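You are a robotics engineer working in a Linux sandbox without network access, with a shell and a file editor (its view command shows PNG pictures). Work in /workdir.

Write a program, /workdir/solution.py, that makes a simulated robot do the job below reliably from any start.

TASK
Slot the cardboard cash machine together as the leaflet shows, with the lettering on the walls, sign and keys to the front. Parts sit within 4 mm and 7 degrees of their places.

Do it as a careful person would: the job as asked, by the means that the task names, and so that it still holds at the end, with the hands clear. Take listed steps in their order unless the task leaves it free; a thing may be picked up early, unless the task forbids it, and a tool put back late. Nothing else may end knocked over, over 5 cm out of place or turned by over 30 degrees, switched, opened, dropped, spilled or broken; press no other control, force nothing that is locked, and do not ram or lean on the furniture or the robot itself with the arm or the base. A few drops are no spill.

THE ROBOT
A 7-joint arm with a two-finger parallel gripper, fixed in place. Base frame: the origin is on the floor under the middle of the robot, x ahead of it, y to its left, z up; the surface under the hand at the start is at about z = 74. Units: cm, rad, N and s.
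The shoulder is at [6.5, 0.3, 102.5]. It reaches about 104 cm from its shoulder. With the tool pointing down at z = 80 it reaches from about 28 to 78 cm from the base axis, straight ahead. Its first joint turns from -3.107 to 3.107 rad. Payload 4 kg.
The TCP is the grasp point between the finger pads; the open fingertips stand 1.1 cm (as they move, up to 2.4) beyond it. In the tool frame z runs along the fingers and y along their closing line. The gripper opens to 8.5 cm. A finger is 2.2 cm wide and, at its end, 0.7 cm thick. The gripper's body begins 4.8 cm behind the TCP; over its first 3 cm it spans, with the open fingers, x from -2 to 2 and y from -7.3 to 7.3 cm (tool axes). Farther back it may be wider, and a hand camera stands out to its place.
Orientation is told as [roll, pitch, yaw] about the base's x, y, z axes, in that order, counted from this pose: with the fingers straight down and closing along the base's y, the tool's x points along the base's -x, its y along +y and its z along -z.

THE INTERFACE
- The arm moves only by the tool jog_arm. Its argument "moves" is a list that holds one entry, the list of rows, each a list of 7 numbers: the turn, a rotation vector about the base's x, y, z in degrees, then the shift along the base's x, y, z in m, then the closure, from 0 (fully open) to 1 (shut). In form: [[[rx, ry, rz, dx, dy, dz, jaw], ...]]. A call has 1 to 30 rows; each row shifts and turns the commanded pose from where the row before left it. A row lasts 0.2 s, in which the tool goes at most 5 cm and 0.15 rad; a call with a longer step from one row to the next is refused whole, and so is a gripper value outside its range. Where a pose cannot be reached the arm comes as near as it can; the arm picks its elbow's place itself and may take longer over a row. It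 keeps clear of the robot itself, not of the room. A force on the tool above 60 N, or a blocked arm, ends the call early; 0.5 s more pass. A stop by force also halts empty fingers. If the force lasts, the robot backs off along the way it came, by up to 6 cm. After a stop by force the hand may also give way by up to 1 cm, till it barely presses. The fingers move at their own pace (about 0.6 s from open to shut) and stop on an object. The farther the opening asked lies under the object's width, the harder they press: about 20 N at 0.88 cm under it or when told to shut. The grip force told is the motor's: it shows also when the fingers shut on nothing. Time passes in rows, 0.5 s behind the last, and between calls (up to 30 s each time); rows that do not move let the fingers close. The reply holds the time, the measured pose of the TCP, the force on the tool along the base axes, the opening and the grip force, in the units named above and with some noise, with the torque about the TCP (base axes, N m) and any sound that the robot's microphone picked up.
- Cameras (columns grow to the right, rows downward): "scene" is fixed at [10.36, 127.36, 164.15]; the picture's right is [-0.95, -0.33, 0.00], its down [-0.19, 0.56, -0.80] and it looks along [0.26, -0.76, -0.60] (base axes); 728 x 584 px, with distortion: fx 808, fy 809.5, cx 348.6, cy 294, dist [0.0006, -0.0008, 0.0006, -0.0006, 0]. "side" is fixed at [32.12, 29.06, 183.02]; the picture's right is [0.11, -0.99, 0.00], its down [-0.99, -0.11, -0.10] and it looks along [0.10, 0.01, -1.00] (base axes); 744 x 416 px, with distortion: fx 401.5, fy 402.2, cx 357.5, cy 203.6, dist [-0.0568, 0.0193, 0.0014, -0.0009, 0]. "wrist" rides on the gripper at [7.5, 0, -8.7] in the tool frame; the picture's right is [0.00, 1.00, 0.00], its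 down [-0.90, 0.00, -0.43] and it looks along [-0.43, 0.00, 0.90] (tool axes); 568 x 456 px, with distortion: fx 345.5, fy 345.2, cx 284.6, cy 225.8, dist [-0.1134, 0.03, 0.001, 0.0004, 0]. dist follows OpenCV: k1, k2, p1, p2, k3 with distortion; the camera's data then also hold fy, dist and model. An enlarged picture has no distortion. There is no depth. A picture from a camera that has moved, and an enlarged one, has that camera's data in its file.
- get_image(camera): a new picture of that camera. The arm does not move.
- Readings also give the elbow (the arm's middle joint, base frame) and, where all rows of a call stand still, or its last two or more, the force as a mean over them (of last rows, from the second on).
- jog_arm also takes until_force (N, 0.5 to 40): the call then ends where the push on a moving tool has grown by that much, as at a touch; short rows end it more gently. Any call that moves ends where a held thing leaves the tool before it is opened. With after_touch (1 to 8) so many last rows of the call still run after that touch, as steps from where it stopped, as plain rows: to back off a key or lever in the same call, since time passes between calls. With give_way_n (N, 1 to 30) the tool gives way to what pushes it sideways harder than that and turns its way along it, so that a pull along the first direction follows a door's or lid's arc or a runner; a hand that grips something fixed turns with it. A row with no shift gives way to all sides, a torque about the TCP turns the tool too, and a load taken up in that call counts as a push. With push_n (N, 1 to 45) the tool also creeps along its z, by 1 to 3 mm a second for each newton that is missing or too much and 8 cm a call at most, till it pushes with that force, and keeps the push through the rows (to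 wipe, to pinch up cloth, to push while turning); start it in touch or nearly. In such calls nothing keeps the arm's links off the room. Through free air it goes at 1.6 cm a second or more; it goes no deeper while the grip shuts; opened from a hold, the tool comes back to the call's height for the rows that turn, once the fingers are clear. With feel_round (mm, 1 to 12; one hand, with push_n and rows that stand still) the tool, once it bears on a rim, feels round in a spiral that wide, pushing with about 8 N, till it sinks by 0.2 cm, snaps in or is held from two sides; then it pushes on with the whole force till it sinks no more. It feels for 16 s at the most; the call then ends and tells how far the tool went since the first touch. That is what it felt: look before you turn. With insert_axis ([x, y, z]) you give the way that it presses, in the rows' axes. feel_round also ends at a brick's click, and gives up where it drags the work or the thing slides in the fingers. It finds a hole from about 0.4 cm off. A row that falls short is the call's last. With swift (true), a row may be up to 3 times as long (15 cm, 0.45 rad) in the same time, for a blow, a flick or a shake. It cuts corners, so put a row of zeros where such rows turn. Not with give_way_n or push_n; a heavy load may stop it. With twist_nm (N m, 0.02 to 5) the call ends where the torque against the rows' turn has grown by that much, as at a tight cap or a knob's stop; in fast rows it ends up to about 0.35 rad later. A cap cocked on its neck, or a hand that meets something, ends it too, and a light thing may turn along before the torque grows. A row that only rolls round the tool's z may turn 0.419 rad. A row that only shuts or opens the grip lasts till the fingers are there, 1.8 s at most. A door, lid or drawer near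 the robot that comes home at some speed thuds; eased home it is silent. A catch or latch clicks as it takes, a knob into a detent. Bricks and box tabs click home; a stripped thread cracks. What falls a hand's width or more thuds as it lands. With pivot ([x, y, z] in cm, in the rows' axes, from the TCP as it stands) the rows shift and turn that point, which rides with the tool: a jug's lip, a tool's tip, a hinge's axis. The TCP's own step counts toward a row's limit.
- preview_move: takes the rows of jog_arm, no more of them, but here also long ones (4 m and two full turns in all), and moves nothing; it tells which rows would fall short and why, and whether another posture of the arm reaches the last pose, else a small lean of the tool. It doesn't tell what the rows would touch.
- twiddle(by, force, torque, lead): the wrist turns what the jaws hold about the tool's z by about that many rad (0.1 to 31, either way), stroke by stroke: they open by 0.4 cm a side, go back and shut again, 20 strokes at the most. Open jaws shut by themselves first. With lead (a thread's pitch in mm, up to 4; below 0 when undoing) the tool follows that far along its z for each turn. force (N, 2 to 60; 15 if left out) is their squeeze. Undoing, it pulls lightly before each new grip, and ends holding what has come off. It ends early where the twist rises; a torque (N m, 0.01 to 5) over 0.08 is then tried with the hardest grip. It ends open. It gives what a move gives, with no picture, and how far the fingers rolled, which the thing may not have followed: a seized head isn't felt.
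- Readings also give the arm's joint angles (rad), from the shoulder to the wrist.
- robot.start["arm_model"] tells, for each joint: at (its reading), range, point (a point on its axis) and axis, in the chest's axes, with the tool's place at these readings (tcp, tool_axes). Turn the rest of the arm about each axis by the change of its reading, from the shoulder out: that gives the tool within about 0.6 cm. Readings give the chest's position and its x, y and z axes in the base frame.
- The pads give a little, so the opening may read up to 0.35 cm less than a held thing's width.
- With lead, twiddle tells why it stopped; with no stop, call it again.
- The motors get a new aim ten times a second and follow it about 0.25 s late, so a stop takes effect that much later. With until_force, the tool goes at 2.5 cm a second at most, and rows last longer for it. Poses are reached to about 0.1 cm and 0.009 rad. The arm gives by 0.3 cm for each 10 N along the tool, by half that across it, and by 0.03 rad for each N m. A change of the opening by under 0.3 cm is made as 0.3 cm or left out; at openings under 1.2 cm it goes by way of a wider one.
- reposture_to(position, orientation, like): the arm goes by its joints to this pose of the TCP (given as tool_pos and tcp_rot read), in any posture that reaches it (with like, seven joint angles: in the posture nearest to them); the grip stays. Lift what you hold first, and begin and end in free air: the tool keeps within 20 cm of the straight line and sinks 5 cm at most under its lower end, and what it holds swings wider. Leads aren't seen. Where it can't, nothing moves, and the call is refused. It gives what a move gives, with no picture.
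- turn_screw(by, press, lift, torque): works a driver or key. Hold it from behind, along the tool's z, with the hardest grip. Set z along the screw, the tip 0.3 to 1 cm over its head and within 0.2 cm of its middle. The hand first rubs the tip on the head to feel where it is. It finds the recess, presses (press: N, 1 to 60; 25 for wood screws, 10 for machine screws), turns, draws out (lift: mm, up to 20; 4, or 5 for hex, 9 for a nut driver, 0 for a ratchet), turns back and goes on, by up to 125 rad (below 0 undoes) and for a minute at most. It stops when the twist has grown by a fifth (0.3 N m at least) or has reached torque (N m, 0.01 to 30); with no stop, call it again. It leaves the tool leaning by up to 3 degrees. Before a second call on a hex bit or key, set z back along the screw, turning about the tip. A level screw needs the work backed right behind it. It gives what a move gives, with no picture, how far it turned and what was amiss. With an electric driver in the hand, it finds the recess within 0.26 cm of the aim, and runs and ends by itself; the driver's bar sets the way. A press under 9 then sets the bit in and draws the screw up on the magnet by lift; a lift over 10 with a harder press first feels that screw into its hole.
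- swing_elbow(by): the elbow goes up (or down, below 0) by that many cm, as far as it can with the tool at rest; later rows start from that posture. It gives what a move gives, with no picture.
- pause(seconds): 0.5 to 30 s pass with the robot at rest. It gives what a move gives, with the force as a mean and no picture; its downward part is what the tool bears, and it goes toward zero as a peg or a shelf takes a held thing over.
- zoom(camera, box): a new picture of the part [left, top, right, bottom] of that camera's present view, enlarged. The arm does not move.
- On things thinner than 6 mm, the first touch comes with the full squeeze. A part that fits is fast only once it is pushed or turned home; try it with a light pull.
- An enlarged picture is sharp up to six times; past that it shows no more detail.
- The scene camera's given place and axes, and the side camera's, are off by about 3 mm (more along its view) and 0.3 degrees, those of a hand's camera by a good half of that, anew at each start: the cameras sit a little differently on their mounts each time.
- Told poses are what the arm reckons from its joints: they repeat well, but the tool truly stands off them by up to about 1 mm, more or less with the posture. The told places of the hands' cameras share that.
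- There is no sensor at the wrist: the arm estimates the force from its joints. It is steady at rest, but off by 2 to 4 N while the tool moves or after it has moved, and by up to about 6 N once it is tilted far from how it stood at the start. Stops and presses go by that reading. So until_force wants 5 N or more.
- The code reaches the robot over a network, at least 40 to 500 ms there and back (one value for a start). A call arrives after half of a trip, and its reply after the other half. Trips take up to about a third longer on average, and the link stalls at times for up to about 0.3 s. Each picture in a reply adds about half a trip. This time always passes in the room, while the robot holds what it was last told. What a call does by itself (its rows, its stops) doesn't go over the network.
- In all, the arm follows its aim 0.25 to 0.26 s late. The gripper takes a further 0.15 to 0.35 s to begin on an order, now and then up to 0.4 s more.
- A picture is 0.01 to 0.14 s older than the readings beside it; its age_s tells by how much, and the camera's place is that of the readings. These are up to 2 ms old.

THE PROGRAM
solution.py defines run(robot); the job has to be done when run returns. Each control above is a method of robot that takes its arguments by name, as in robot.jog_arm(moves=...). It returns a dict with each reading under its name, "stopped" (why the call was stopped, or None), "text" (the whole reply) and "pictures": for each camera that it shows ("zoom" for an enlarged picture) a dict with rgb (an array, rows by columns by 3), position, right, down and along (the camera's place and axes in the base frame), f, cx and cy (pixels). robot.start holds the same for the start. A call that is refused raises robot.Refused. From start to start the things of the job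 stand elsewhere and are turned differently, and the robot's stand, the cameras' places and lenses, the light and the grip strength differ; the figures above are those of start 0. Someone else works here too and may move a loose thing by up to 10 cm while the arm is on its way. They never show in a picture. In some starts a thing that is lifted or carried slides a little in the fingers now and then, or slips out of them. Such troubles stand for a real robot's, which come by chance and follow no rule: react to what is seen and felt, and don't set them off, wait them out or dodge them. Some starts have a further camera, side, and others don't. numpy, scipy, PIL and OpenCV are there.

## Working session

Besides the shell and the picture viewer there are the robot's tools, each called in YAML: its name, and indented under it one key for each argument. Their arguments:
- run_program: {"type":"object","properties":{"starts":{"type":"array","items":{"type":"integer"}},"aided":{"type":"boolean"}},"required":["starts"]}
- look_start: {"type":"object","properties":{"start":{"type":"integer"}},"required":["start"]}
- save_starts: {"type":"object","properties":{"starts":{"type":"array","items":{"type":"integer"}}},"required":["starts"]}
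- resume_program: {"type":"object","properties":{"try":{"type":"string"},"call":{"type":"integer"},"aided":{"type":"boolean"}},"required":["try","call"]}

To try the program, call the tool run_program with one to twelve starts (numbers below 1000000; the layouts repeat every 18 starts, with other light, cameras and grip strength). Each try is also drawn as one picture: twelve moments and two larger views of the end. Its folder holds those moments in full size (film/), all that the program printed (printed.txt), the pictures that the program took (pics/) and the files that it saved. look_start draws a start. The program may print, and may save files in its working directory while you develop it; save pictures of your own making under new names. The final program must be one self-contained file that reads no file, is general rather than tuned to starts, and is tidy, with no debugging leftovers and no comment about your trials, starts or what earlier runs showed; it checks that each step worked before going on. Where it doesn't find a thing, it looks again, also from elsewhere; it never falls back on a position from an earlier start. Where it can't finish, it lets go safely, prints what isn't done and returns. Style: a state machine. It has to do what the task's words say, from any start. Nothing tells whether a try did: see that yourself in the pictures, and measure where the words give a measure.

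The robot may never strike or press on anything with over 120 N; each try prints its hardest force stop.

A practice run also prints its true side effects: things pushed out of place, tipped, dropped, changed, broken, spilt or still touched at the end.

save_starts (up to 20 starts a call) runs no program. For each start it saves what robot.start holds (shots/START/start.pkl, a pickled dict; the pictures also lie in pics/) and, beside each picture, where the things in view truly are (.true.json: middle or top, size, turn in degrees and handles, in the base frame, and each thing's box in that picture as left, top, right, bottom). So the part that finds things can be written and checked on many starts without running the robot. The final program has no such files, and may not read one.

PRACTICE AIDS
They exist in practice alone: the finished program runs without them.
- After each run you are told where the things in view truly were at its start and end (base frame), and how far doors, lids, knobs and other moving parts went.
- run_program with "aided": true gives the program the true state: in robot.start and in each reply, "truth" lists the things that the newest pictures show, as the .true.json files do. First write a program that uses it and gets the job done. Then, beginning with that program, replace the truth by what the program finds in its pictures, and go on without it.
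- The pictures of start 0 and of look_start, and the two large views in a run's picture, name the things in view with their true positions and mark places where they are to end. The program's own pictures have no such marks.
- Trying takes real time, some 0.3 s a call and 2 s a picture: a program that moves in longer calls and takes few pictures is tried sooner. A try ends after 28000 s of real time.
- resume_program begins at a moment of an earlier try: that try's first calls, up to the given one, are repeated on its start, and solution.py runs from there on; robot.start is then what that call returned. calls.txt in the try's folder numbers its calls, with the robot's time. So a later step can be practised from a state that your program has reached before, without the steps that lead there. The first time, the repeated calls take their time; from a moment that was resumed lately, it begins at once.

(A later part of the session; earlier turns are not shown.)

```bash
cd /workdir && wc -l src/*.py && cat src/g_job.py
```

```text
   310 src/a_geom.py
   231 src/b_parts.py
   205 src/c_vision.py
   224 src/d_arm.py
   116 src/e_plan.py
   177 src/e_qgrasp.py
   289 src/f_find.py
   825 src/g_job.py
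     7 src/z_run.py
  2384 total


# ----------------------------------------------------------------------------
# What is known of the work
# ----------------------------------------------------------------------------

class Bench:
    """The kit's pose, and each part's pose in the kit's frame, kept up to date by looking.

    from_aside: the kit's pose as the scene camera last showed it well.
    leads: poses near which a missing part may be. doubted: poses that a closer look did not bear out.
    """

    def __init__(self, arm, eyes):
        self.arm, self.eyes = arm, eyes
        self.kit = self.from_aside = None
        self.at = {p: p.rack for p in PARTS if p.rack is not None}
        self.fitted, self.leads, self.doubted = set(), defaultdict(list), defaultdict(list)

    def bodies(self, *without, kit=None):
        """Everything that is known to stand on the table, with its pose."""
        kit = self.kit if kit is None else kit
        return [(shape, kit) for shape in (ROOM, CUTTING_MAT, FIXTURES, BASE)] \
            + [(p.shape, kit @ T) for p, T in self.at.items() if p not in without]

    def missing(self):
        return [p for p in PARTS if p not in self.at]

    def loose(self):
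        return [p for p, T in self.at.items() if p not in self.fitted and not in_rack(p, T)]

    def lose(self, part):
        self.fitted.discard(part)
        self.leads[part].append(self.at.pop(part))

    def doubt(self, part):
        self.doubted[part].append(self.at[part])
        self.lose(part)

    def take(self, part):
        del self.at[part]
        self.leads[part], self.doubted[part] = [], []

    def sites(self, part):
        """The points round which a missing part is likely to lie."""
        points = [np.minimum(T[:3, 3], (np.inf, np.inf, 6)) for T in self.leads[part]]
        return points[:1] + [p for p in points[-1:] if norm((p - points[0])[:2]) > 6]

    def set_scene_camera(self, views):
        fit = Fit(Group(racked()), self.kit, spread(0.4, 0.3, pivot=apply(inv(self.kit), views[0].eye)),
                  views, most=500)
        self.eyes.mounts['scene'] = inv(views[0].told) @ self.kit @ inv(fit.T) @ views[0].T
        self.from_aside = self.kit

    def find(self, part, views, least):
        """Search the views for a missing part, and take the best pose if it has the least conviction asked."""
        clues = [Clues(view, self.kit, self.bodies()) for view in views]

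        def worth(fit):
            doubts = sum(all(np.less(apart(self.kit @ T, fit.T), (1, 20))) for T in self.doubted[part])
            return conviction(part.shape, fit, clues) - 0.06 * doubts

        found = [(worth(fit), fit.T) for fit in (self.sight(part, at, views) for at in self.leads[part][-3:])]
        if not any(w > SURE + 0.05 for w, _ in found):
            for fits in search(part.shape, clues, self.sites(part)):
                found += [(worth(fit), fit.T) for fit in fits]
                if not self.leads[part] and any(w > SURE + 0.05 for w, _ in found):
                    break
        best, T = max(found, key=lambda f: f[0], default=(0, None))
        if best > least:
            last = self.kit @ (*self.leads[part], part.place)[0]
            alike = [T @ pose(R=R) for R in LOOK_ALIKES.get(part.shape, [np.eye(3)])]
            self.lay(part, min(alike, key=lambda T: apart(T, last)[1]))

    def lay(self, part, T):
        self.at[part] = levelled(part.shape, inv(self.kit) @ T, Relief(self.kit, self.bodies(part)))

    def sight(self, part, at, views):
        """The fit of a part that was last seen at a pose of the kit's frame."""
        shape, upright, foot = part.shape, np.abs(at[2, :3]), part.shape.foot(at)
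        hinge = np.abs(np.cross(upright, shape.prisms[0].axes[2]))
        if in_rack(part, at) or (shape in PANELS and hinge.max() > 0.98):
            wide, narrow = (spread(s - 0.5 * s * upright, lean * hinge + 0.3 + 0.4 * upright, pivot=foot)
                            for s, lean in ((0.25, 5), (0.13, 4 if shape is CARD else 0.6)))
        else:
            level = upright.max() > 0.9999
            wide, narrow = (spread((s, s, 0.06 if level else 0.15), (0.2, 0.2, 8 * s) if level else 8 * s, at[:3, :3].T)
                            for s in (0.4, 0.15))

        def fitted(guess, basis):
            return Fit.best(shape, guess, basis, views, self.bodies(part))

        near = fitted(self.kit @ at, narrow)
        if part.rack is not None and near.support > 0.9:
            return near
        moved = fitted(fitted(self.kit @ at, wide).T, narrow)
        return moved if moved.merit > near.merit + 0.02 * in_rack(part, at) else near

    def confirm(self, part, view):
        """The pose in which a close view shows a part, or None if it is not there.

        Glare and the hand's shadow spoil the colours, so clear edges count for more, above all at a second look.
        """
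        fit = self.sight(part, self.at[part], [view])
        if part.rack is not None:
            return fit.T if fit.support > 0.72 else None
        least = 0.5 if fit.support < 0.88 else 0.0 if self.doubted[part] else 0.3
        return fit.T if likeness(part.shape, fit, [Clues(view, self.kit, self.bodies(part))]) >= least else None

    def check_loose(self, view, without):
        """Forget the loose parts that the view shows to be gone from their places."""
        for part in self.loose():
            T, others = self.kit @ self.at[part], self.bodies(part)
            points = apply(T, thinned(part.shape.edges[:, 0], 60))
            if part is not without and view.sees(points, others).mean() > 0.8:
                if Fit(part.shape, T, spread(0.15, 2), [view], others, 120).support < 0.7:
                    self.lose(part)

    def review(self, views):
        """Strike the parts that the views show to be gone, or out of place, from those that are fitted."""
        for part in (p for p in PARTS if p in self.fitted):
            T, bodies = self.kit @ self.at[part], self.bodies(part)[3:]
            fit = Fit.best(part.shape, T, spread(0.15, 1.5), views, bodies)
            if fit.count < 100 or (fit.support > 0.55 and misplaced(part, inv(self.kit) @ fit.T) < 1.5):
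                continue
            still = Fit.best(part.shape, T, spread(0.06, 0.4), views, bodies)
            if max(fit.support, still.support) < 0.55:
                self.lose(part)
            elif fit.merit > still.merit + 0.04:
                self.at[part] = inv(self.kit) @ fit.T
                self.fitted.remove(part)

    def swaying(self):
        """The side walls, as long as they are free to lean."""
        braced = any(p.shape is BACK for p in self.fitted)
        return [p for p in PARTS if p.shape is SIDE and p in self.fitted and not braced]

    def close_up(self, part, T, stage=None):
        """Views of a part near its place, or near a stage, and the pose of the kit that they show there."""
        at = part.place if stage is None else stage
        point, entry = apply(at, part.shape.foot(at)), part.ways[0][0] if stage is None else Z
        around, corners = np.array([X, -X, Y, -Y]), apply(T, part.shape.corners)
        wrist, scene = (self.eyes.look(name, np.vstack([corners, apply(self.kit, point + entry + r * around)]))
                        for name, r in (('wrist', 6.5), ('scene', 4.5)))
        firm = [p for p in PARTS if p in self.fitted and p not in self.swaying()
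                and p.rack is not None and p.shape not in (ROLLER, CARD)]
        frame = Group([(BASE if stage is None else FIXTURES, np.eye(4)), *((p.shape, p.place) for p in firm)])
        others = [(p.shape, self.kit @ at) for p, at in self.at.items() if p not in (*firm, part)]
        others.append((part.shape, T))
        fit = Fit(frame, self.kit, spread((0.15, 0.15, 0.08), (0.08, 0.08, 0.15), pivot=point), [wrist], others, 500)
        kit = fit.T if fit.support > 0.5 else self.kit
        aside = Fit(frame, kit, spread(0.2, 0.1, pivot=point), [scene], others, 500)
        if max(fit.support, aside.support) < 0.5 and stage is None:
            raise Setback('the machine is not where it was')
        if aside.count > 60:
            if aside.support < 0.6:
                return [wrist], kit
            self.from_aside = aside.T
        scene.T = kit @ inv(self.from_aside) @ scene.T
        return [wrist, scene], kit

    def in_hand(self, part, T, sag, views, kit):
        """The fit of a held part that was at the pose T. The pads set a thin part square, but not a wide one."""
        tool, bodies = inv(T) @ self.arm.tool, self.bodies(kit=kit)[3:]
        axes, middle = tool[:3, :3], apply(tool, (0, 0, tip(self.arm.width) - 0.8))

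        def fitted(guess, shift, degrees):
            twist = 0.6 * degrees if self.arm.width > 1 else 0.15
            basis = spread((shift, 0.025, shift), (twist, degrees, twist), axes, middle)
            return Fit.best(part.shape, guess, basis, views, bodies)

        best = fitted(T, 0.08, 0.8)
        far = [(drop, swing, 1.0, 12) for drop in np.arange(1.5, sag - 1, 2.5) for swing in (0, -25, 25)]
        for drop, swing, shift, degrees in ((0, 0, 0.35, 4), (0, 0, 1.0, 12), *far):
            guess = shifted(T, -drop * Z) @ pose(middle, turn(axes[:, 1], swing)) @ pose(-middle)
            slid = fitted(fitted(guess, shift, degrees).T, 0.08, 0.8)
            if slid.merit > best.merit + 0.04 and (slid.support > 0.8 or not drop):
                best = slid
            if best.support > 0.8:
                break
        return best

    def seat(self, part, T, views, kit):
        """The kit's pose as it would be if the parts that take this one sat just in their places."""
        hosts = [p for p in PARTS if p.name in part.hosts]
        if not hosts:
            return kit
        fit = Fit(Group((p.shape, p.place) for p in hosts), kit,
                  spread((0.05, 0.07, 0.03), (0.05, 0.05, 0.2), pivot=part.place[:3, 3]), views,
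                  [*self.bodies(part, *hosts, kit=kit)[3:], (part.shape, T)], 400)
        return fit.T if fit.support > 0.5 else kit

    def sway(self, part, T, views, kit):
        """How far off their places the side walls stand, at the height at which a cross wall meets them."""
        walls, basis = self.swaying(), spread((0.05, 0.03, 0.03), (2, 0.1, 0.2), pivot=-7.2 * Z)
        for wall in walls:
            fit = Fit.best(SIDE, kit @ wall.place, basis, views, [*self.bodies(wall, kit=kit)[3:], (part.shape, T)])
            if fit.count > 40:
                if fit.support < 0.5:
                    self.lose(wall)
                    raise Setback(f'the {wall.name} is not where it was')
                self.at[wall] = inv(kit) @ fit.T
        leans = np.degrees([self.at[wall][1, 2] for wall in walls])
        if np.ptp(leans) > 3:
            self.fitted.remove(walls[np.abs(leans).argmax()])
            raise Setback('a side wall leans')
        meetings = [np.array([part.place[0, 3], wall.place[1, 3], max(part.gates)]) for wall in walls]
        return np.mean([apply(self.at[w] @ inv(w.place), p) - p for w, p in zip(walls, meetings)], 0)

    def open_ground(self, part):
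        """A point of the mat with room round it, at a handy distance from the arm."""
        points = grid(CUTTING_MAT.low + 4, CUTTING_MAT.high - 4, 1.0, MAT)
        above = apply(self.kit, points + Z)
        unhandy = np.abs(norm((above - self.arm.chain.shoulder)[:, :2], axis=1) - 45)
        return points[np.argmax(Obstacles(self.bodies(part)[2:]).gaps(above, 13) - 0.3 * unhandy)]

    def stages(self, part):
        """Sets of poses in which a part can be set down to be taken anew, the most upright first, with their gates."""
        shape, obstacles, spot = part.shape, Obstacles(self.bodies(part)[2:]), self.open_ground(part)

        def standing(point, turns):
            poses = (self.kit @ pose((*point[:2], MAT - (shape.corners @ R[2]).min()), R) for R in turns)
            return [T for T in poses if obstacles.gap(shape, T, 0.1) > 0.02]

        if shape in PANELS:
            normal = shape.prisms[0].axes[2]
            for angles in ((0,), (90, -90)):
                turns = [H @ turn(normal, angle) for H in HALF_TURNS for angle in angles]
                yield standing(part.rack[:3, 3], turns), {0.9: np.where(normal[:2], 0.08, 0.3)}
        for R in ATTITUDES:
            size = np.abs(R @ (shape.high - shape.low))
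            if size[2] < 4 * size[:2].min():
                yield standing(spot, [turn(Z, heading) @ R for heading in range(0, 360, 45)]), OPEN_GROUND


SURE = 0.87
OPEN_GROUND = {1.2: (1, 1)}


def in_rack(part, T):
    return part.rack is not None and all(np.less(apart(part.rack, T), (1.5, 12)))


def levelled(shape, T, relief):
    """The pose made exact, if the shape lies nearly flat on what is under it. A spindle's own turn is free."""
    if shape in SPINDLES:
        axis = np.eye(3)[SPINDLES[shape]]
        across = np.roll(axis, 1)
        T = T @ pose(R=turn(axis, np.degrees(np.arctan2(T[2, :3] @ np.cross(axis, across), T[2, :3] @ across))))
    k = np.abs(T[2, :3]).argmax()
    up = T[:3, k] * np.sign(T[2, k])
    flat = pose(T[:3, 3], Rotation.align_vectors([Z], [up])[0].as_matrix() @ T[:3, :3])
    flat, tipped_over = (relief.rest(shape, flat[None], tilts)[0] for tilts in ((), (8,)))
    steady = apply(flat - tipped_over, shape.middle)[2] < 0.04
    return flat if steady and up[2] > np.cos(np.radians(10)) and abs(flat[2, 3] - T[2, 3]) < 0.3 else T


def misplaced(part, T):
    """How far a pose in the kit's frame is from the part's place, as a share of what is allowed.

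    Sitting proud counts for more than being off to a side.
    """
    shift = norm(np.maximum((T - part.place)[:3, 3], (-np.inf, -np.inf, 0)) * (1, 1, 1.5))
    axis = SPINDLES.get(part.shape)
    angle = min(apart(part.place @ twin, T)[1] for twin in part.twins) if axis is None \
        else np.degrees(np.arccos(min(1, abs(T[axis, axis]))))
    return max(shift / 0.4, angle / 7)


class Hunt:
    """The odds of where a seat truly lies along x and y, counted from where it was seen."""

    PLACES = 0.03 * np.arange(-20, 21)

    def __init__(self, gates):
        self.gates, self.play = dict(gates), np.min(list(gates.values()), 0)
        r = np.hypot(*np.meshgrid(*(self.PLACES / np.clip(0.55 * p, 0.06, 0.09) for p in self.play), indexing='ij'))
        self.odds = np.exp(-0.5 * r ** 2) + 0.04 * np.exp(-0.5 * (r / 3) ** 2)

    def chances(self, aims, play):
        """Along one axis: the chance that the part goes in, for each aim and each place of the seat."""
        return expit((play - np.abs(np.subtract.outer(aims, self.PLACES))) / 0.025)

    def aim(self):
        along_x, along_y = (self.chances(self.PLACES, p) for p in self.play)
        i, j = np.unravel_index((along_x @ self.odds @ along_y.T).argmax(), self.odds.shape)
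< truncated lines 298-534 >
...rt.place @ twin for twin in part.twins], self.bench.bodies(part)
        takes = [here] + [tipped(chain, part, here)] * (in_rack(part, inv(kit) @ here) and part.shape in (SIDE, BACK))
        best, least = None, np.inf
        for extra, (way, taken) in enumerate((w, t) for w in part.ways for t in takes):
            grasp = choose_grasp(chain, part, here, taken, places, way @ kit[:3, :3].T, bodies, self.shunned[part])
            if grasp and grasp.cost + 0.3 * extra < least:
                best, least = grasp, grasp.cost + 0.3 * extra
            if least < 1.7:
                break
        return best

    def regrasp(self, here):
        """A grasp that sets the part down so that it can be fitted from there, if need be by further stages, or None."""
        part, bodies, stages = self.part, self.bench.bodies(self.part), list(self.bench.stages(self.part))

        @lru_cache(None)
        def serving(i, moves):
            return [T for T in stages[i][0] if (self.fitting(T) if moves == 1 else leading(T, moves - 1))]

        def leading(T, moves):
            for i, (_, gates) in enumerate(stages):
                way = np.outer((max(gates), 0), Z)
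                found = choose_grasp(self.arm.chain, part, T, T, serving(i, moves), way, bodies, self.shunned[part])
                if found:
                    found.gates = gates
                    return found
            return None

        self.setbacks[part] += 1
        return leading(here, 1) or leading(here, 2) or leading(here, 3)

    def approach(self):
        """Bring the open hand before the part, and see that all is as it was."""
        part, bench, grasp = self.part, self.bench, self.grasp
        here, tool = bench.kit @ bench.at[part], grasp.taken @ grasp.tool
        before = self.backed_off(tool, here)
        self.fly(self.arm.chain.within_reach(before), grasp.opening, [tool, shifted(tool, 2.5 * Z)])
        seen = bench.confirm(part, self.eyes.look('wrist', apply(here, 1.15 * part.shape.corners)))
        loose = [p for p in bench.loose() if p is not part]
        if loose:
            corners = np.vstack([apply(bench.kit @ bench.at[p], 1.3 * p.shape.corners) for p in loose])
            bench.check_loose(self.eyes.look('scene', corners), part)
        if seen is None:
            bench.doubt(part)
        gone = [p.name for p in (part, *loose) if p not in bench.at]
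        if gone:
            raise Setback(f'the {gone[0]} is not where it was')
        shift, angle = apart(here, seen)
        if shift > 0.6 or angle > 8:
            bench.lay(part, seen)
            raise Setback('it has been shifted')
        grasp.taken = seen @ inv(here) @ grasp.taken
        return self.grip if grasp.width else self.drag

    def drag(self):
        """Press the shut fingertips lightly on the part and draw it along. Then it has to be found anew."""
        arm, bench, grasp = self.arm, self.bench, self.grasp
        tool = grasp.taken @ grasp.tool
        arm.move(shifted(tool, 0.5 * Z), shifted(tool, -0.8 * Z), stride=0.3, until_force=5)
        arm.move(shifted(arm.tool, grasp.way), stride=0.4, until_force=10)
        arm.move(shifted(arm.tool, 3 * Z), stride=1.5)
        self.drags[self.part] += 1
        bench.take(self.part)
        bench.leads[self.part] = [inv(bench.kit) @ T for T in (grasp.goal, grasp.taken)]
        return self.choose

    def grip(self):
        """Go in with care, close the fingers, and check what is between them."""
        arm, grasp = self.arm, self.grasp
        tool = grasp.taken @ grasp.tool
        back = -apply(inv(tool), arm.tool[:3, 3])[2]
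        arm.move(tool @ pose((0, 0, 0.4 - back)))
        for goal in (tool @ pose((0, 0, -0.5)), tool):
            arm.move(goal, stride=0.45, until_force=7)
            if apart(arm.tool, goal)[0] > 0.35:
                raise Setback('the hand met something on its way in')
        if not arm.pinch(grasp.width):
            arm.grip(grasp.opening)
            self.bench.doubt(self.part)
            raise Setback('the fingers did not close on it as they should')
        grasp.tool = grasp.tool @ step(unstep(inv(tool) @ arm.tool) * SLIDING)
        self.held, self.gripped = inv(grasp.tool), arm.tool
        self.set_out()
        self.bench.take(self.part)
        if self.engaged():
            return self.align
        arm.move(shifted(arm.tool, 1.8 * self.way_out()), stride=0.9)
        self.check_hold()
        return self.carry

    def carry(self):
        """Bring the part well above its goal, then lower with care: it may have slid on the way."""
        arm, tool = self.arm, self.goal @ inv(self.held)
        hover = shifted(tool, self.way[0] + HOVER * Z - self.part.shy * self.bench.kit[:3, 0] * (not self.staging))
        high = arm.chain.within_reach(shifted(hover, self.sag() * Z))
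        self.fly(high, then=[hover, *(shifted(tool, d) for d in self.way)])
        if not arm.move(hover, stride=0.5, until_force=8):
            arm.move(shifted(arm.tool, 0.8 * Z))
        self.check_hold()
        return self.align

    # Fitting it

    def align(self):
        """See how the part sits in the fingers and where its seat is."""
        part, bench, arm, grasp = self.part, self.bench, self.arm, self.grasp
        self.looks += 1
        if self.looks > 7:
            raise Setback('it does not go in')
        T = arm.tool @ inv(grasp.tool)
        views, kit = bench.close_up(part, T, inv(bench.kit) @ grasp.goal if self.staging else None)
        fit = bench.in_hand(part, T, self.sag(), views, kit)
        if fit.support < 0.5:
            raise Setback('it is not in the fingers as it was taken')
        self.held = inv(arm.tool) @ fit.T
        if self.staging:
            seat = kit
        elif part.hosts == SIDES and bench.swaying():
            dx, dy, _ = bench.sway(part, fit.T, views, kit)
            seat, self.way = kit @ pose(dx * X), swayed(grasp.way, max(part.gates), dy * kit[:3, 1], 3)
        elif part.shape is CARD:  # It passes the deck, which has play, and goes on into the sleeve, which has none.
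            deck = bench.seat(part, fit.T, views, kit)
            aside = np.clip(apply(inv(bench.kit) @ deck - np.eye(4), part.place[:3, 3])[1], -0.18, 0.18) * kit[:3, 1]
            seat, self.way = shifted(deck, -aside), swayed(grasp.way, max(part.gates), aside, 1.4)
        else:
            seat = bench.seat(part, fit.T, views, kit)
        self.goal = seat @ inv(bench.kit) @ grasp.goal
        if part.shape in SPINDLES:
            axis = SPINDLES[part.shape]
            lean = Rotation.align_vectors([self.goal[:3, axis]], [fit.T[:3, axis]])[0].as_matrix()
            self.goal[:3, :3] = lean @ fit.T[:3, :3]
        shift, angle = apart(T, fit.T)
        if shift > 0.35 or angle > 2.5:
            slide = unstep(self.held @ grasp.tool) * (SLIDING if grasp.width < 1 else 1)
            grasp.tool, self.hunt = grasp.tool @ inv(step(slide)), Hunt(self.gates)
            if not (self.staging or self.engaged() or self.passable()):
                raise Setback('it has slid too far in the fingers')
        if (shift < 0.6 and angle < 4) or self.engaged():
            return self.insert
        self.steer([np.r_[self.offset()[:2], max(self.offset()[2], self.way[0, 2] + HOVER)]], True, stride=1)
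        return self.align

    def line_up(self, aim):
        """Set the part square, just above the beginning of its way, or where it is if it is engaged."""
        way = self.way
        target = along(way, self.offset()[2] if self.engaged() else way[0, 2] + 0.45) + aim
        for i in range(3):
            askew = apart(self.arm.tool @ self.held, self.goal)[1] > (0.35, 0.6, 1.0)[i]
            if askew or norm((self.offset() - target)[:2]) > 0.15 or i == 0:
                self.steer([target + 0.35 * Z, target], askew, stride=0.6, until_force=8)

    def press(self, aim, force, first=()):
        """Lower the part along its way until it bears on something. Tells how high above its goal it is."""
        way, offsets = self.way, list(first)
        while True:
            z = (offsets or [self.offset()])[-1][2]
            while z > -0.3 and len(offsets) < 20:
                z -= 0.3 if 0.9 < z < way[0, 2] - 0.6 else 0.15
                offsets.append(along(way, z) + aim)
            free = self.steer(offsets, until_force=force)
            if not free or z <= -0.3 or self.offset()[2] > z + 0.3:
                return self.offset()[2]
            offsets = []

    def wriggle(self):
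        """Work a caught part round a small circle while it is pushed a little lower."""
        start, angles = self.offset(), np.radians(60 * np.arange(13))
        helix = np.c_[0.17 * np.cos(angles), 0.17 * np.sin(angles), -np.linspace(0.08, 0.42, 13)]
        self.steer(start + np.vstack([-0.06 * Z, helix, -0.42 * Z]), wobble=0.6)

    def sink(self, aim, first):
        """Press gently; where the part catches, wriggle it in or follow its bevel.

        Tells the height that is left, and how far beside its way the part came down on what holds it up.
        """
        top, height, before = self.way[0, 2], self.press(aim, 6, first), np.inf
        landed = self.astray()
        while 0.15 < height < before - 0.15 and (height > 0.7 or height < top - 0.35):
            landed = self.astray()
            if 0.7 < height < top + 0.5:
                self.wriggle()
            height, before = self.press(self.astray(), 8), height
        return height, landed

    def insert(self):
        """Lower the part. Where it catches, lift it a little and try where the seat is then likeliest.

        An engaged part draws its hosts along, so a new look tells little and is put off.
        """
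        way, axes, first = self.way, self.bench.kit[:3, :3], []
        aim = axes @ self.hunt.aim()
        self.line_up(aim)
        for tries in range(1, 8):
            height, landed = self.sink(aim, first)
            if height < np.clip(0.42 * way[0, 2], 0.2, 0.55):
                return self.release
            if height > way[0, 2] + 0.5:
                break
            self.hunt.caught(axes.T @ landed, height)
            aim = axes @ self.hunt.aim()
            first = [self.offset() + 0.55 * Z, along(way, height + 0.65) + aim]
            if tries >= 3 and not self.engaged():
                break
        self.steer([self.offset() + (0.5 if self.engaged() else 0.9) * Z], stride=0.8)
        return self.align

    def withdraw(self):
        """Lift the held part back along its way, until it is clear of its seat."""
        way, now = self.way, self.offset()
        above = [point + self.astray() for point in (*way[::-1], way[0] + 0.8 * Z) if point[2] > now[2]]
        self.steer(above or [now], stride=0.8)

    def release(self):
        """Let go of the part and draw the hand back."""
        arm, T = self.arm, self.arm.tool @ self.held
        arm.grip(self.grasp.release)
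        self.held = None
        self.bench.at[self.part] = inv(self.bench.kit) @ T
        arm.move(self.backed_off(arm.tool, T), stride=1.5)
        if not self.staging:
            return self.verify
        self.bench.lay(self.part, T)
        return self.choose

    def verify(self):
        """See that the part sits in its place."""
        part, bench = self.part, self.bench
        T = bench.kit @ bench.at[part]
        views, kit = bench.close_up(part, T)
        bodies = bench.bodies(part, kit=kit)[3:]
        for shift, degrees in ((0.15, 1.5), (0.2, 6), (0.3, 15)):
            basis = spread(shift, degrees, pivot=part.shape.foot(T) * (degrees > 2))
            fit = Fit.best(part.shape, T, basis, views, bodies)
            if degrees > 2:
                fit = Fit.best(part.shape, fit.T, spread(0.15, 1.5), views, bodies)
            if fit.support > 0.8 and fit.merit > 0.48:
                break
        else:
            bench.lose(part)
            raise Setback('it is not where it was let go')
        bench.at[part] = inv(kit) @ fit.T
        if not self.seated():
            raise Setback('it does not sit in its place')
        bench.fitted.add(part)
        self.inspected &= len(bench.fitted) < len(PARTS)
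        return self.choose

    # Setbacks, and the end

    def recover(self):
        """After a setback: free the hand, and take the part up afresh."""
        arm, bench = self.arm, self.bench
        if self.part is None:
            return self.survey if self.setbacks[None] < PATIENCE else None
        self.inspected = False
        if self.setbacks[self.part] > 1 and self.grasp:
            self.shunned[self.part].append(self.grasp.tool)
        if self.holding():
            return self.release if self.engaged() else self.set_down if self.staging else self.put_back
        if self.held is not None:
            last = arm.tool @ self.held
            near = [T for T in (self.grasp.taken, self.goal) if norm((T - last)[:2, 3]) < 6]
            bench.leads[self.part] = [inv(bench.kit) @ T for T in (last, *near)]
        self.held = None
        arm.set_jaw(min(OPEN, arm.width + 0.6))
        arm.move(arm.tool, arm.tool @ pose((0, 0, -4)), stride=1.5)
        return self.choose

    def put_back(self):
        """Take the held part back to where it came from, set as square as the arm's reach allows."""
        grasp, shape = self.grasp, self.part.shape
        if norm(self.offset()[:2]) < 3:
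            self.withdraw()
        poses = np.array([between(grasp.taken, self.gripped @ self.held, share) for share in np.linspace(0, 1, 6)])
        undersides = np.array([apply(T, shape.corners)[:, 2].min() for T in poses])
        poses[:, 2, 3] += undersides[0] - undersides
        reached = np.isfinite(strain(self.arm.chain, shifted(poses @ inv(self.held), 2 * Z)))
        grasp.goal, grasp.release = poses[reached.argmax() if reached.any() else -1], grasp.opening
        grasp.way, grasp.gates = np.outer((1, 0), self.way_out()), {1: (0.1, 0.1)}
        self.set_out()
        return self.carry

    def set_down(self):
        """Lower the held part until it bears on something: on open ground, unless it is just above its goal."""
        arm, bench, T = self.arm, self.bench, self.arm.tool @ self.held
        if norm(self.offset()[:2]) > 3:
            spot = apply(bench.kit, bench.open_ground(self.part)) + (3 + norm(self.part.shape.foot(T))) * Z
            tools = np.array([pose(spot, turn(Z, a) @ T[:3, :3]) for a in range(0, 360, 30)]) @ inv(self.held)
            self.fly(tools[strain(arm.chain, tools).argmin()])
        self.lower()
        return self.release

    def abandon(self):
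        """The last resort: set down what is held just where it is, let go and lift the hand."""
        arm = self.arm
        if self.holding():
            self.lower()
        arm.grip(min(OPEN, arm.width + 0.8))
        arm.move(arm.tool @ pose((0, 0, -6)), stride=1.5)

    def finish(self):
        """Take the hand clear of the work."""
        self.fly(self.vantage((0, 0, 8), 38))
```

```bash
cd /workdir && sed -n 296,536p src/g_job.py
```

```text
                break
            self.odds *= 0.2 + chance
            del self.gates[gate]


# ----------------------------------------------------------------------------
# The job, as a state machine: each state does one step and names the next
# ----------------------------------------------------------------------------

PATIENCE = 10
SLIDING = np.array([1, 0, 1, 0, 1, 0])


class Job:
    """The states, and what they share.

    gripped: the tool's pose when it took the part. held: the part's pose in the tool's frame.
    goal, way: where the part is to go, and how, as last seen.
    """

    def __init__(self, robot):
        self.robot, self.arm = robot, Arm(robot)
        self.eyes, self.pilot = Eyes(robot, self.arm), Pilot(self.arm)
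        self.bench = Bench(self.arm, self.eyes)
        self.part = self.grasp = self.gripped = self.held = self.goal = self.way = self.hunt = None
        self.setbacks, self.drags, self.shunned = Counter(), Counter(), defaultdict(list)
        self.looks, self.inspected = 0, True

    def run(self, state):
        while state:
            try:
                state = state()
            except (Setback, self.robot.Refused, ValueError, LookupError, cv2.error) as trouble:
                print(f'{self.part.name if self.part else "survey"}: {trouble}')
                self.setbacks[self.part] += 1
                hopeless = self.setbacks[self.part] >= PATIENCE + 4
                state = None if state == self.abandon else self.abandon if hopeless else self.recover

    @property
    def staging(self):
        """Whether the part is to be set down elsewhere than in its place."""
        return self.grasp.gates is not None

    @property
    def gates(self):
        return self.grasp.gates or self.part.gates

    def seated(self):
        """Whether the part sits well. A side wall has to stand straight, for the cross walls to meet it."""
        at = self.bench.at[self.part]
        lean = abs(np.degrees(at[1, 2])) / 1.6 * (self.part.shape is SIDE)
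        return max(misplaced(self.part, at), lean) < 0.8 + 0.05 * self.setbacks[self.part]

    # Moving

    def vantage(self, point, distance, heading=180):
        """A pose for looking at a point of the kit."""
        kit = self.bench.kit
        ahead = np.degrees(np.arctan2(kit[1, 0], kit[0, 0]))
        return self.pilot.vantage(apply(kit, point), distance, ahead + heading, self.eyes.on_hand)

    def holding(self):
        return self.held is not None and self.arm.squeeze > 2 and self.arm.width > 0.12

    def check_hold(self):
        if not self.holding():
            raise Setback('it has slipped out of the fingers')

    def sag(self):
        """How much lower the held part could come to hang without leaving the fingers."""
        top = apply(self.arm.tool @ self.held, self.part.shape.corners)[:, 2].max()
        return 1 + max(1, top - apply(self.arm.tool, (0, 0, tip(self.grasp.width)))[2])

    def fly(self, goal, opening=OPEN, then=()):
        if self.held is None:
            self.arm.set_jaw(opening)
            movers, sag = [(hand(round(opening, 1)), np.eye(4))], 0
        else:
            movers, sag = [(hand(self.grasp.width), np.eye(4)), (self.part.shape, self.held)], self.sag()
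        arrived = self.pilot.fly(goal, Obstacles(self.bench.bodies()), movers, sag, then)
        if self.held is not None:
            self.check_hold()
        if not arrived:
            raise Setback('the arm was stopped on its way')

    def lower(self):
        """Go straight down until the held part bears on something."""
        self.arm.move(shifted(self.arm.tool, (SURFACE - self.arm.tool[2, 3]) * Z), stride=0.4, until_force=6)

    def backed_off(self, tool, T):
        """The tool's pose drawn back until its fingers are clear of the part at the pose T."""
        part = Obstacles([(self.part.shape, T)])
        poses = [tool @ pose((0, 0, -back)) for back in np.arange(1.0, 10, 0.5)]
        return next((P for P in poses if room(part, 0, [P]) >= 0.5), poses[-1]) @ pose((0, 0, -1.2))

    def set_out(self):
        self.goal, self.way, self.hunt, self.looks = self.grasp.goal, self.grasp.way, Hunt(self.gates), 0

    def way_out(self):
        """The direction in which the held part left where it was."""
        up = self.grasp.taken[:3, 2]
        return up if up[2] > 0.975 else Z

    def offset(self):
        """Where the held part's foot is, counted from its goal."""
        foot = self.part.shape.foot(self.goal)
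        return apply(self.arm.tool @ self.held, foot) - apply(self.goal, foot)

    def astray(self):
        """How far the held part's foot is beside its way."""
        return self.offset() - along(self.way, self.offset()[2])

    def engaged(self):
        """Whether the held part is so far into its seat that drawing it out might lift its neighbours."""
        return not self.staging and self.offset()[2] < max(self.part.gates) - 0.8 and norm(self.astray()) < 0.7

    def passable(self):
        """Whether the arm can take the part along its way as it now sits in the fingers."""
        tools = [shifted(self.goal @ inv(self.held), d) for d in (self.way[0] + 0.5 * Z, *self.way)]
        return self.arm.reaches(tools) and room(Obstacles(self.bench.bodies()), self.grasp.width, tools[::-1]) > -0.05

    def steer(self, offsets, square=False, wobble=0.0, **options):
        """Take the held part's foot through offsets from its goal.

        square: also turn the part as it is to sit. wobble: twist it to and fro by so many degrees on the way.
        """
        R, foot = (self.goal if square else self.arm.tool @ self.held)[:3, :3], self.part.shape.foot(self.goal)
        twists = wobble * np.sin(np.linspace(0, 2 * np.pi, len(offsets)))
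        poses = [pose(apply(self.goal, foot) + d, turn(Z, a) @ R) @ pose(-foot) for d, a in zip(offsets, twists)]
        free = self.arm.move(*(poses @ inv(self.held)), **options)
        self.check_hold()
        return free

    # Finding the work

    def survey(self):
        """Find the kit, and learn how the cameras truly sit."""
        bench, eyes = self.bench, self.eyes
        scene = eyes.look('scene') if self.setbacks else eyes.lenses['scene']
        fit = find_kit(scene)
        if fit.support < 0.6:
            raise Setback('the kit is not to be seen')
        bench.kit = pose(np.r_[fit.T[:2, 3], SURFACE - TABLE], turn(Z, np.degrees(unstep(fit.T)[5])))
        if self.arm.overturned() or abs(self.arm.joints[2]) > 0.9:
            self.arm.reposture(self.vantage((-8, -15, 0), 40))
        sightings, pads = [], []
        for heading in (-90, 90, 180):
            self.fly(self.vantage((0, 0, 0), 27, heading))
            view = eyes.look('wrist', apply(bench.kit, BASE.corners))
            sightings.append((view, Fit(BASE, bench.kit, spread(0.6, 0.7), [view], most=500)))
        for prism in PADS.prisms:
            view = eyes.look('wrist', apply(self.arm.tool, Shape(prism).corners))
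            view.hand = []
            basis = spread(0.3, 0.3, pivot=eyes.on_hand[:3, 3])
            pads.append((view, Fit(PADS, self.arm.tool, basis, [view]), self.arm.tool))
        if min(fit.support for _, fit in sightings) < 0.6:
            raise Setback('the base is not clearly seen')
        bench.kit, eyes.mounts['wrist'] = calibrate(sightings, bench.kit, pads)
        bench.set_scene_camera([scene])
        return self.choose

    def choose(self):
        """Take up the next part of the leaflet."""
        left = [p for p in PARTS if p not in self.bench.fitted]
        if not left:
            return self.finish if self.inspected else self.inspect
        self.part, self.grasp = left[0], None
        if self.setbacks[self.part] >= PATIENCE:
            return self.finish
        return self.scan if self.bench.missing() else self.plan

    def scan(self):
        """Look for the missing parts: round where they last were, then along the table, ever further afield."""
        bench, views = self.bench, []
        sweeps = [(site + np.array([-8 * Y, -9 * X, 8 * Y]), 33) for p in bench.missing() for site in bench.sites(p)]
        sweeps += [(np.linspace((x, first, MAT), (x, last, MAT), count), distance) for x, first, last, count, distance
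                   in ((-18, -42, 8, 5, 31), (-4, -48, 42, 6, 44), (-26, -48, 42, 6, 44))]
        while sweeps and bench.missing():
            stops, distance = sweeps.pop(0)
            if apply(inv(bench.kit), self.arm.tool[:3, 3])[1] > stops[:, 1].mean():
                stops = stops[::-1]
            for i, stop in enumerate(stops):
                self.fly(self.vantage(stop, distance))
                views.append(self.eyes.look('wrist'))
                if i in (0, len(stops) - 1):
                    far = [stops[k] + (*uv, 0) for k in (len(stops) // 2, -1 - i) for uv in rect(0, 0, 18, 10)]
                    views.append(self.eyes.look('scene', apply(bench.kit, far)))
            for part in bench.missing():
                bench.find(part, views, SURE if sweeps else SURE - 0.17 - 0.05 * min(self.setbacks[part], 4))
        if self.part in bench.missing():
            raise Setback('it is nowhere to be seen')
        return self.plan

    def inspect(self):
        """Look the machine over: what has been knocked out of its place has to be fitted again."""
        bench, views, fitted = self.bench, [], set(self.bench.fitted)
        corners = np.vstack([apply(T, shape.corners) for shape, T in bench.bodies(*(set(PARTS) - fitted))[3:]])
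        for heading in (-90, 90, 180):
            self.fly(self.vantage((0, 0, 6), 36, heading))
            views.append(self.eyes.look('wrist', corners))
        bench.review([*views, self.eyes.look('scene', corners)])
        for part in fitted - bench.fitted:
            print(f'{part.name}: it is no longer in its place')
            self.setbacks[part] += 1
        self.inspected = True
        return self.choose

    # Taking a part

    def plan(self):
        """Choose a grasp that serves at the part's place too; else one to set it down anew; else a way to drag it."""
        part, bench = self.part, self.bench
        if bench.fitted and not self.inspected:
            return self.inspect
        if self.seated():
            return self.verify
        here = bench.kit @ bench.at[part]
        self.grasp = self.fitting(here) or self.regrasp(here) \
            or choose_drag(self.arm.chain, part, here, bench.bodies(part), self.drags[part])
        if self.grasp is None:
            bench.doubt(part)
            raise Setback('there is no way to take hold of it')
        return self.approach

    def fitting(self, here):
        """The best grasp that takes the part from a pose into its place, or None."""
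        part, kit, chain = self.part, self.bench.kit, self.arm.chain
        places, bodies = [kit @ part.place @ twin for twin in part.twins], self.bench.bodies(part)
        takes = [here] + [tipped(chain, part, here)] * (in_rack(part, inv(kit) @ here) and part.shape in (SIDE, BACK))
        best, least = None, np.inf
        for extra, (way, taken) in enumerate((w, t) for w in part.ways for t in takes):
            grasp = choose_grasp(chain, part, here, taken, places, way @ kit[:3, :3].T, bodies, self.shunned[part])
            if grasp and grasp.cost + 0.3 * extra < least:
                best, least = grasp, grasp.cost + 0.3 * extra
            if least < 1.7:
                break
        return best

    def regrasp(self, here):
        """A grasp that sets the part down so that it can be fitted from there, if need be by further stages, or None."""
        part, bodies, stages = self.part, self.bench.bodies(self.part), list(self.bench.stages(self.part))
```

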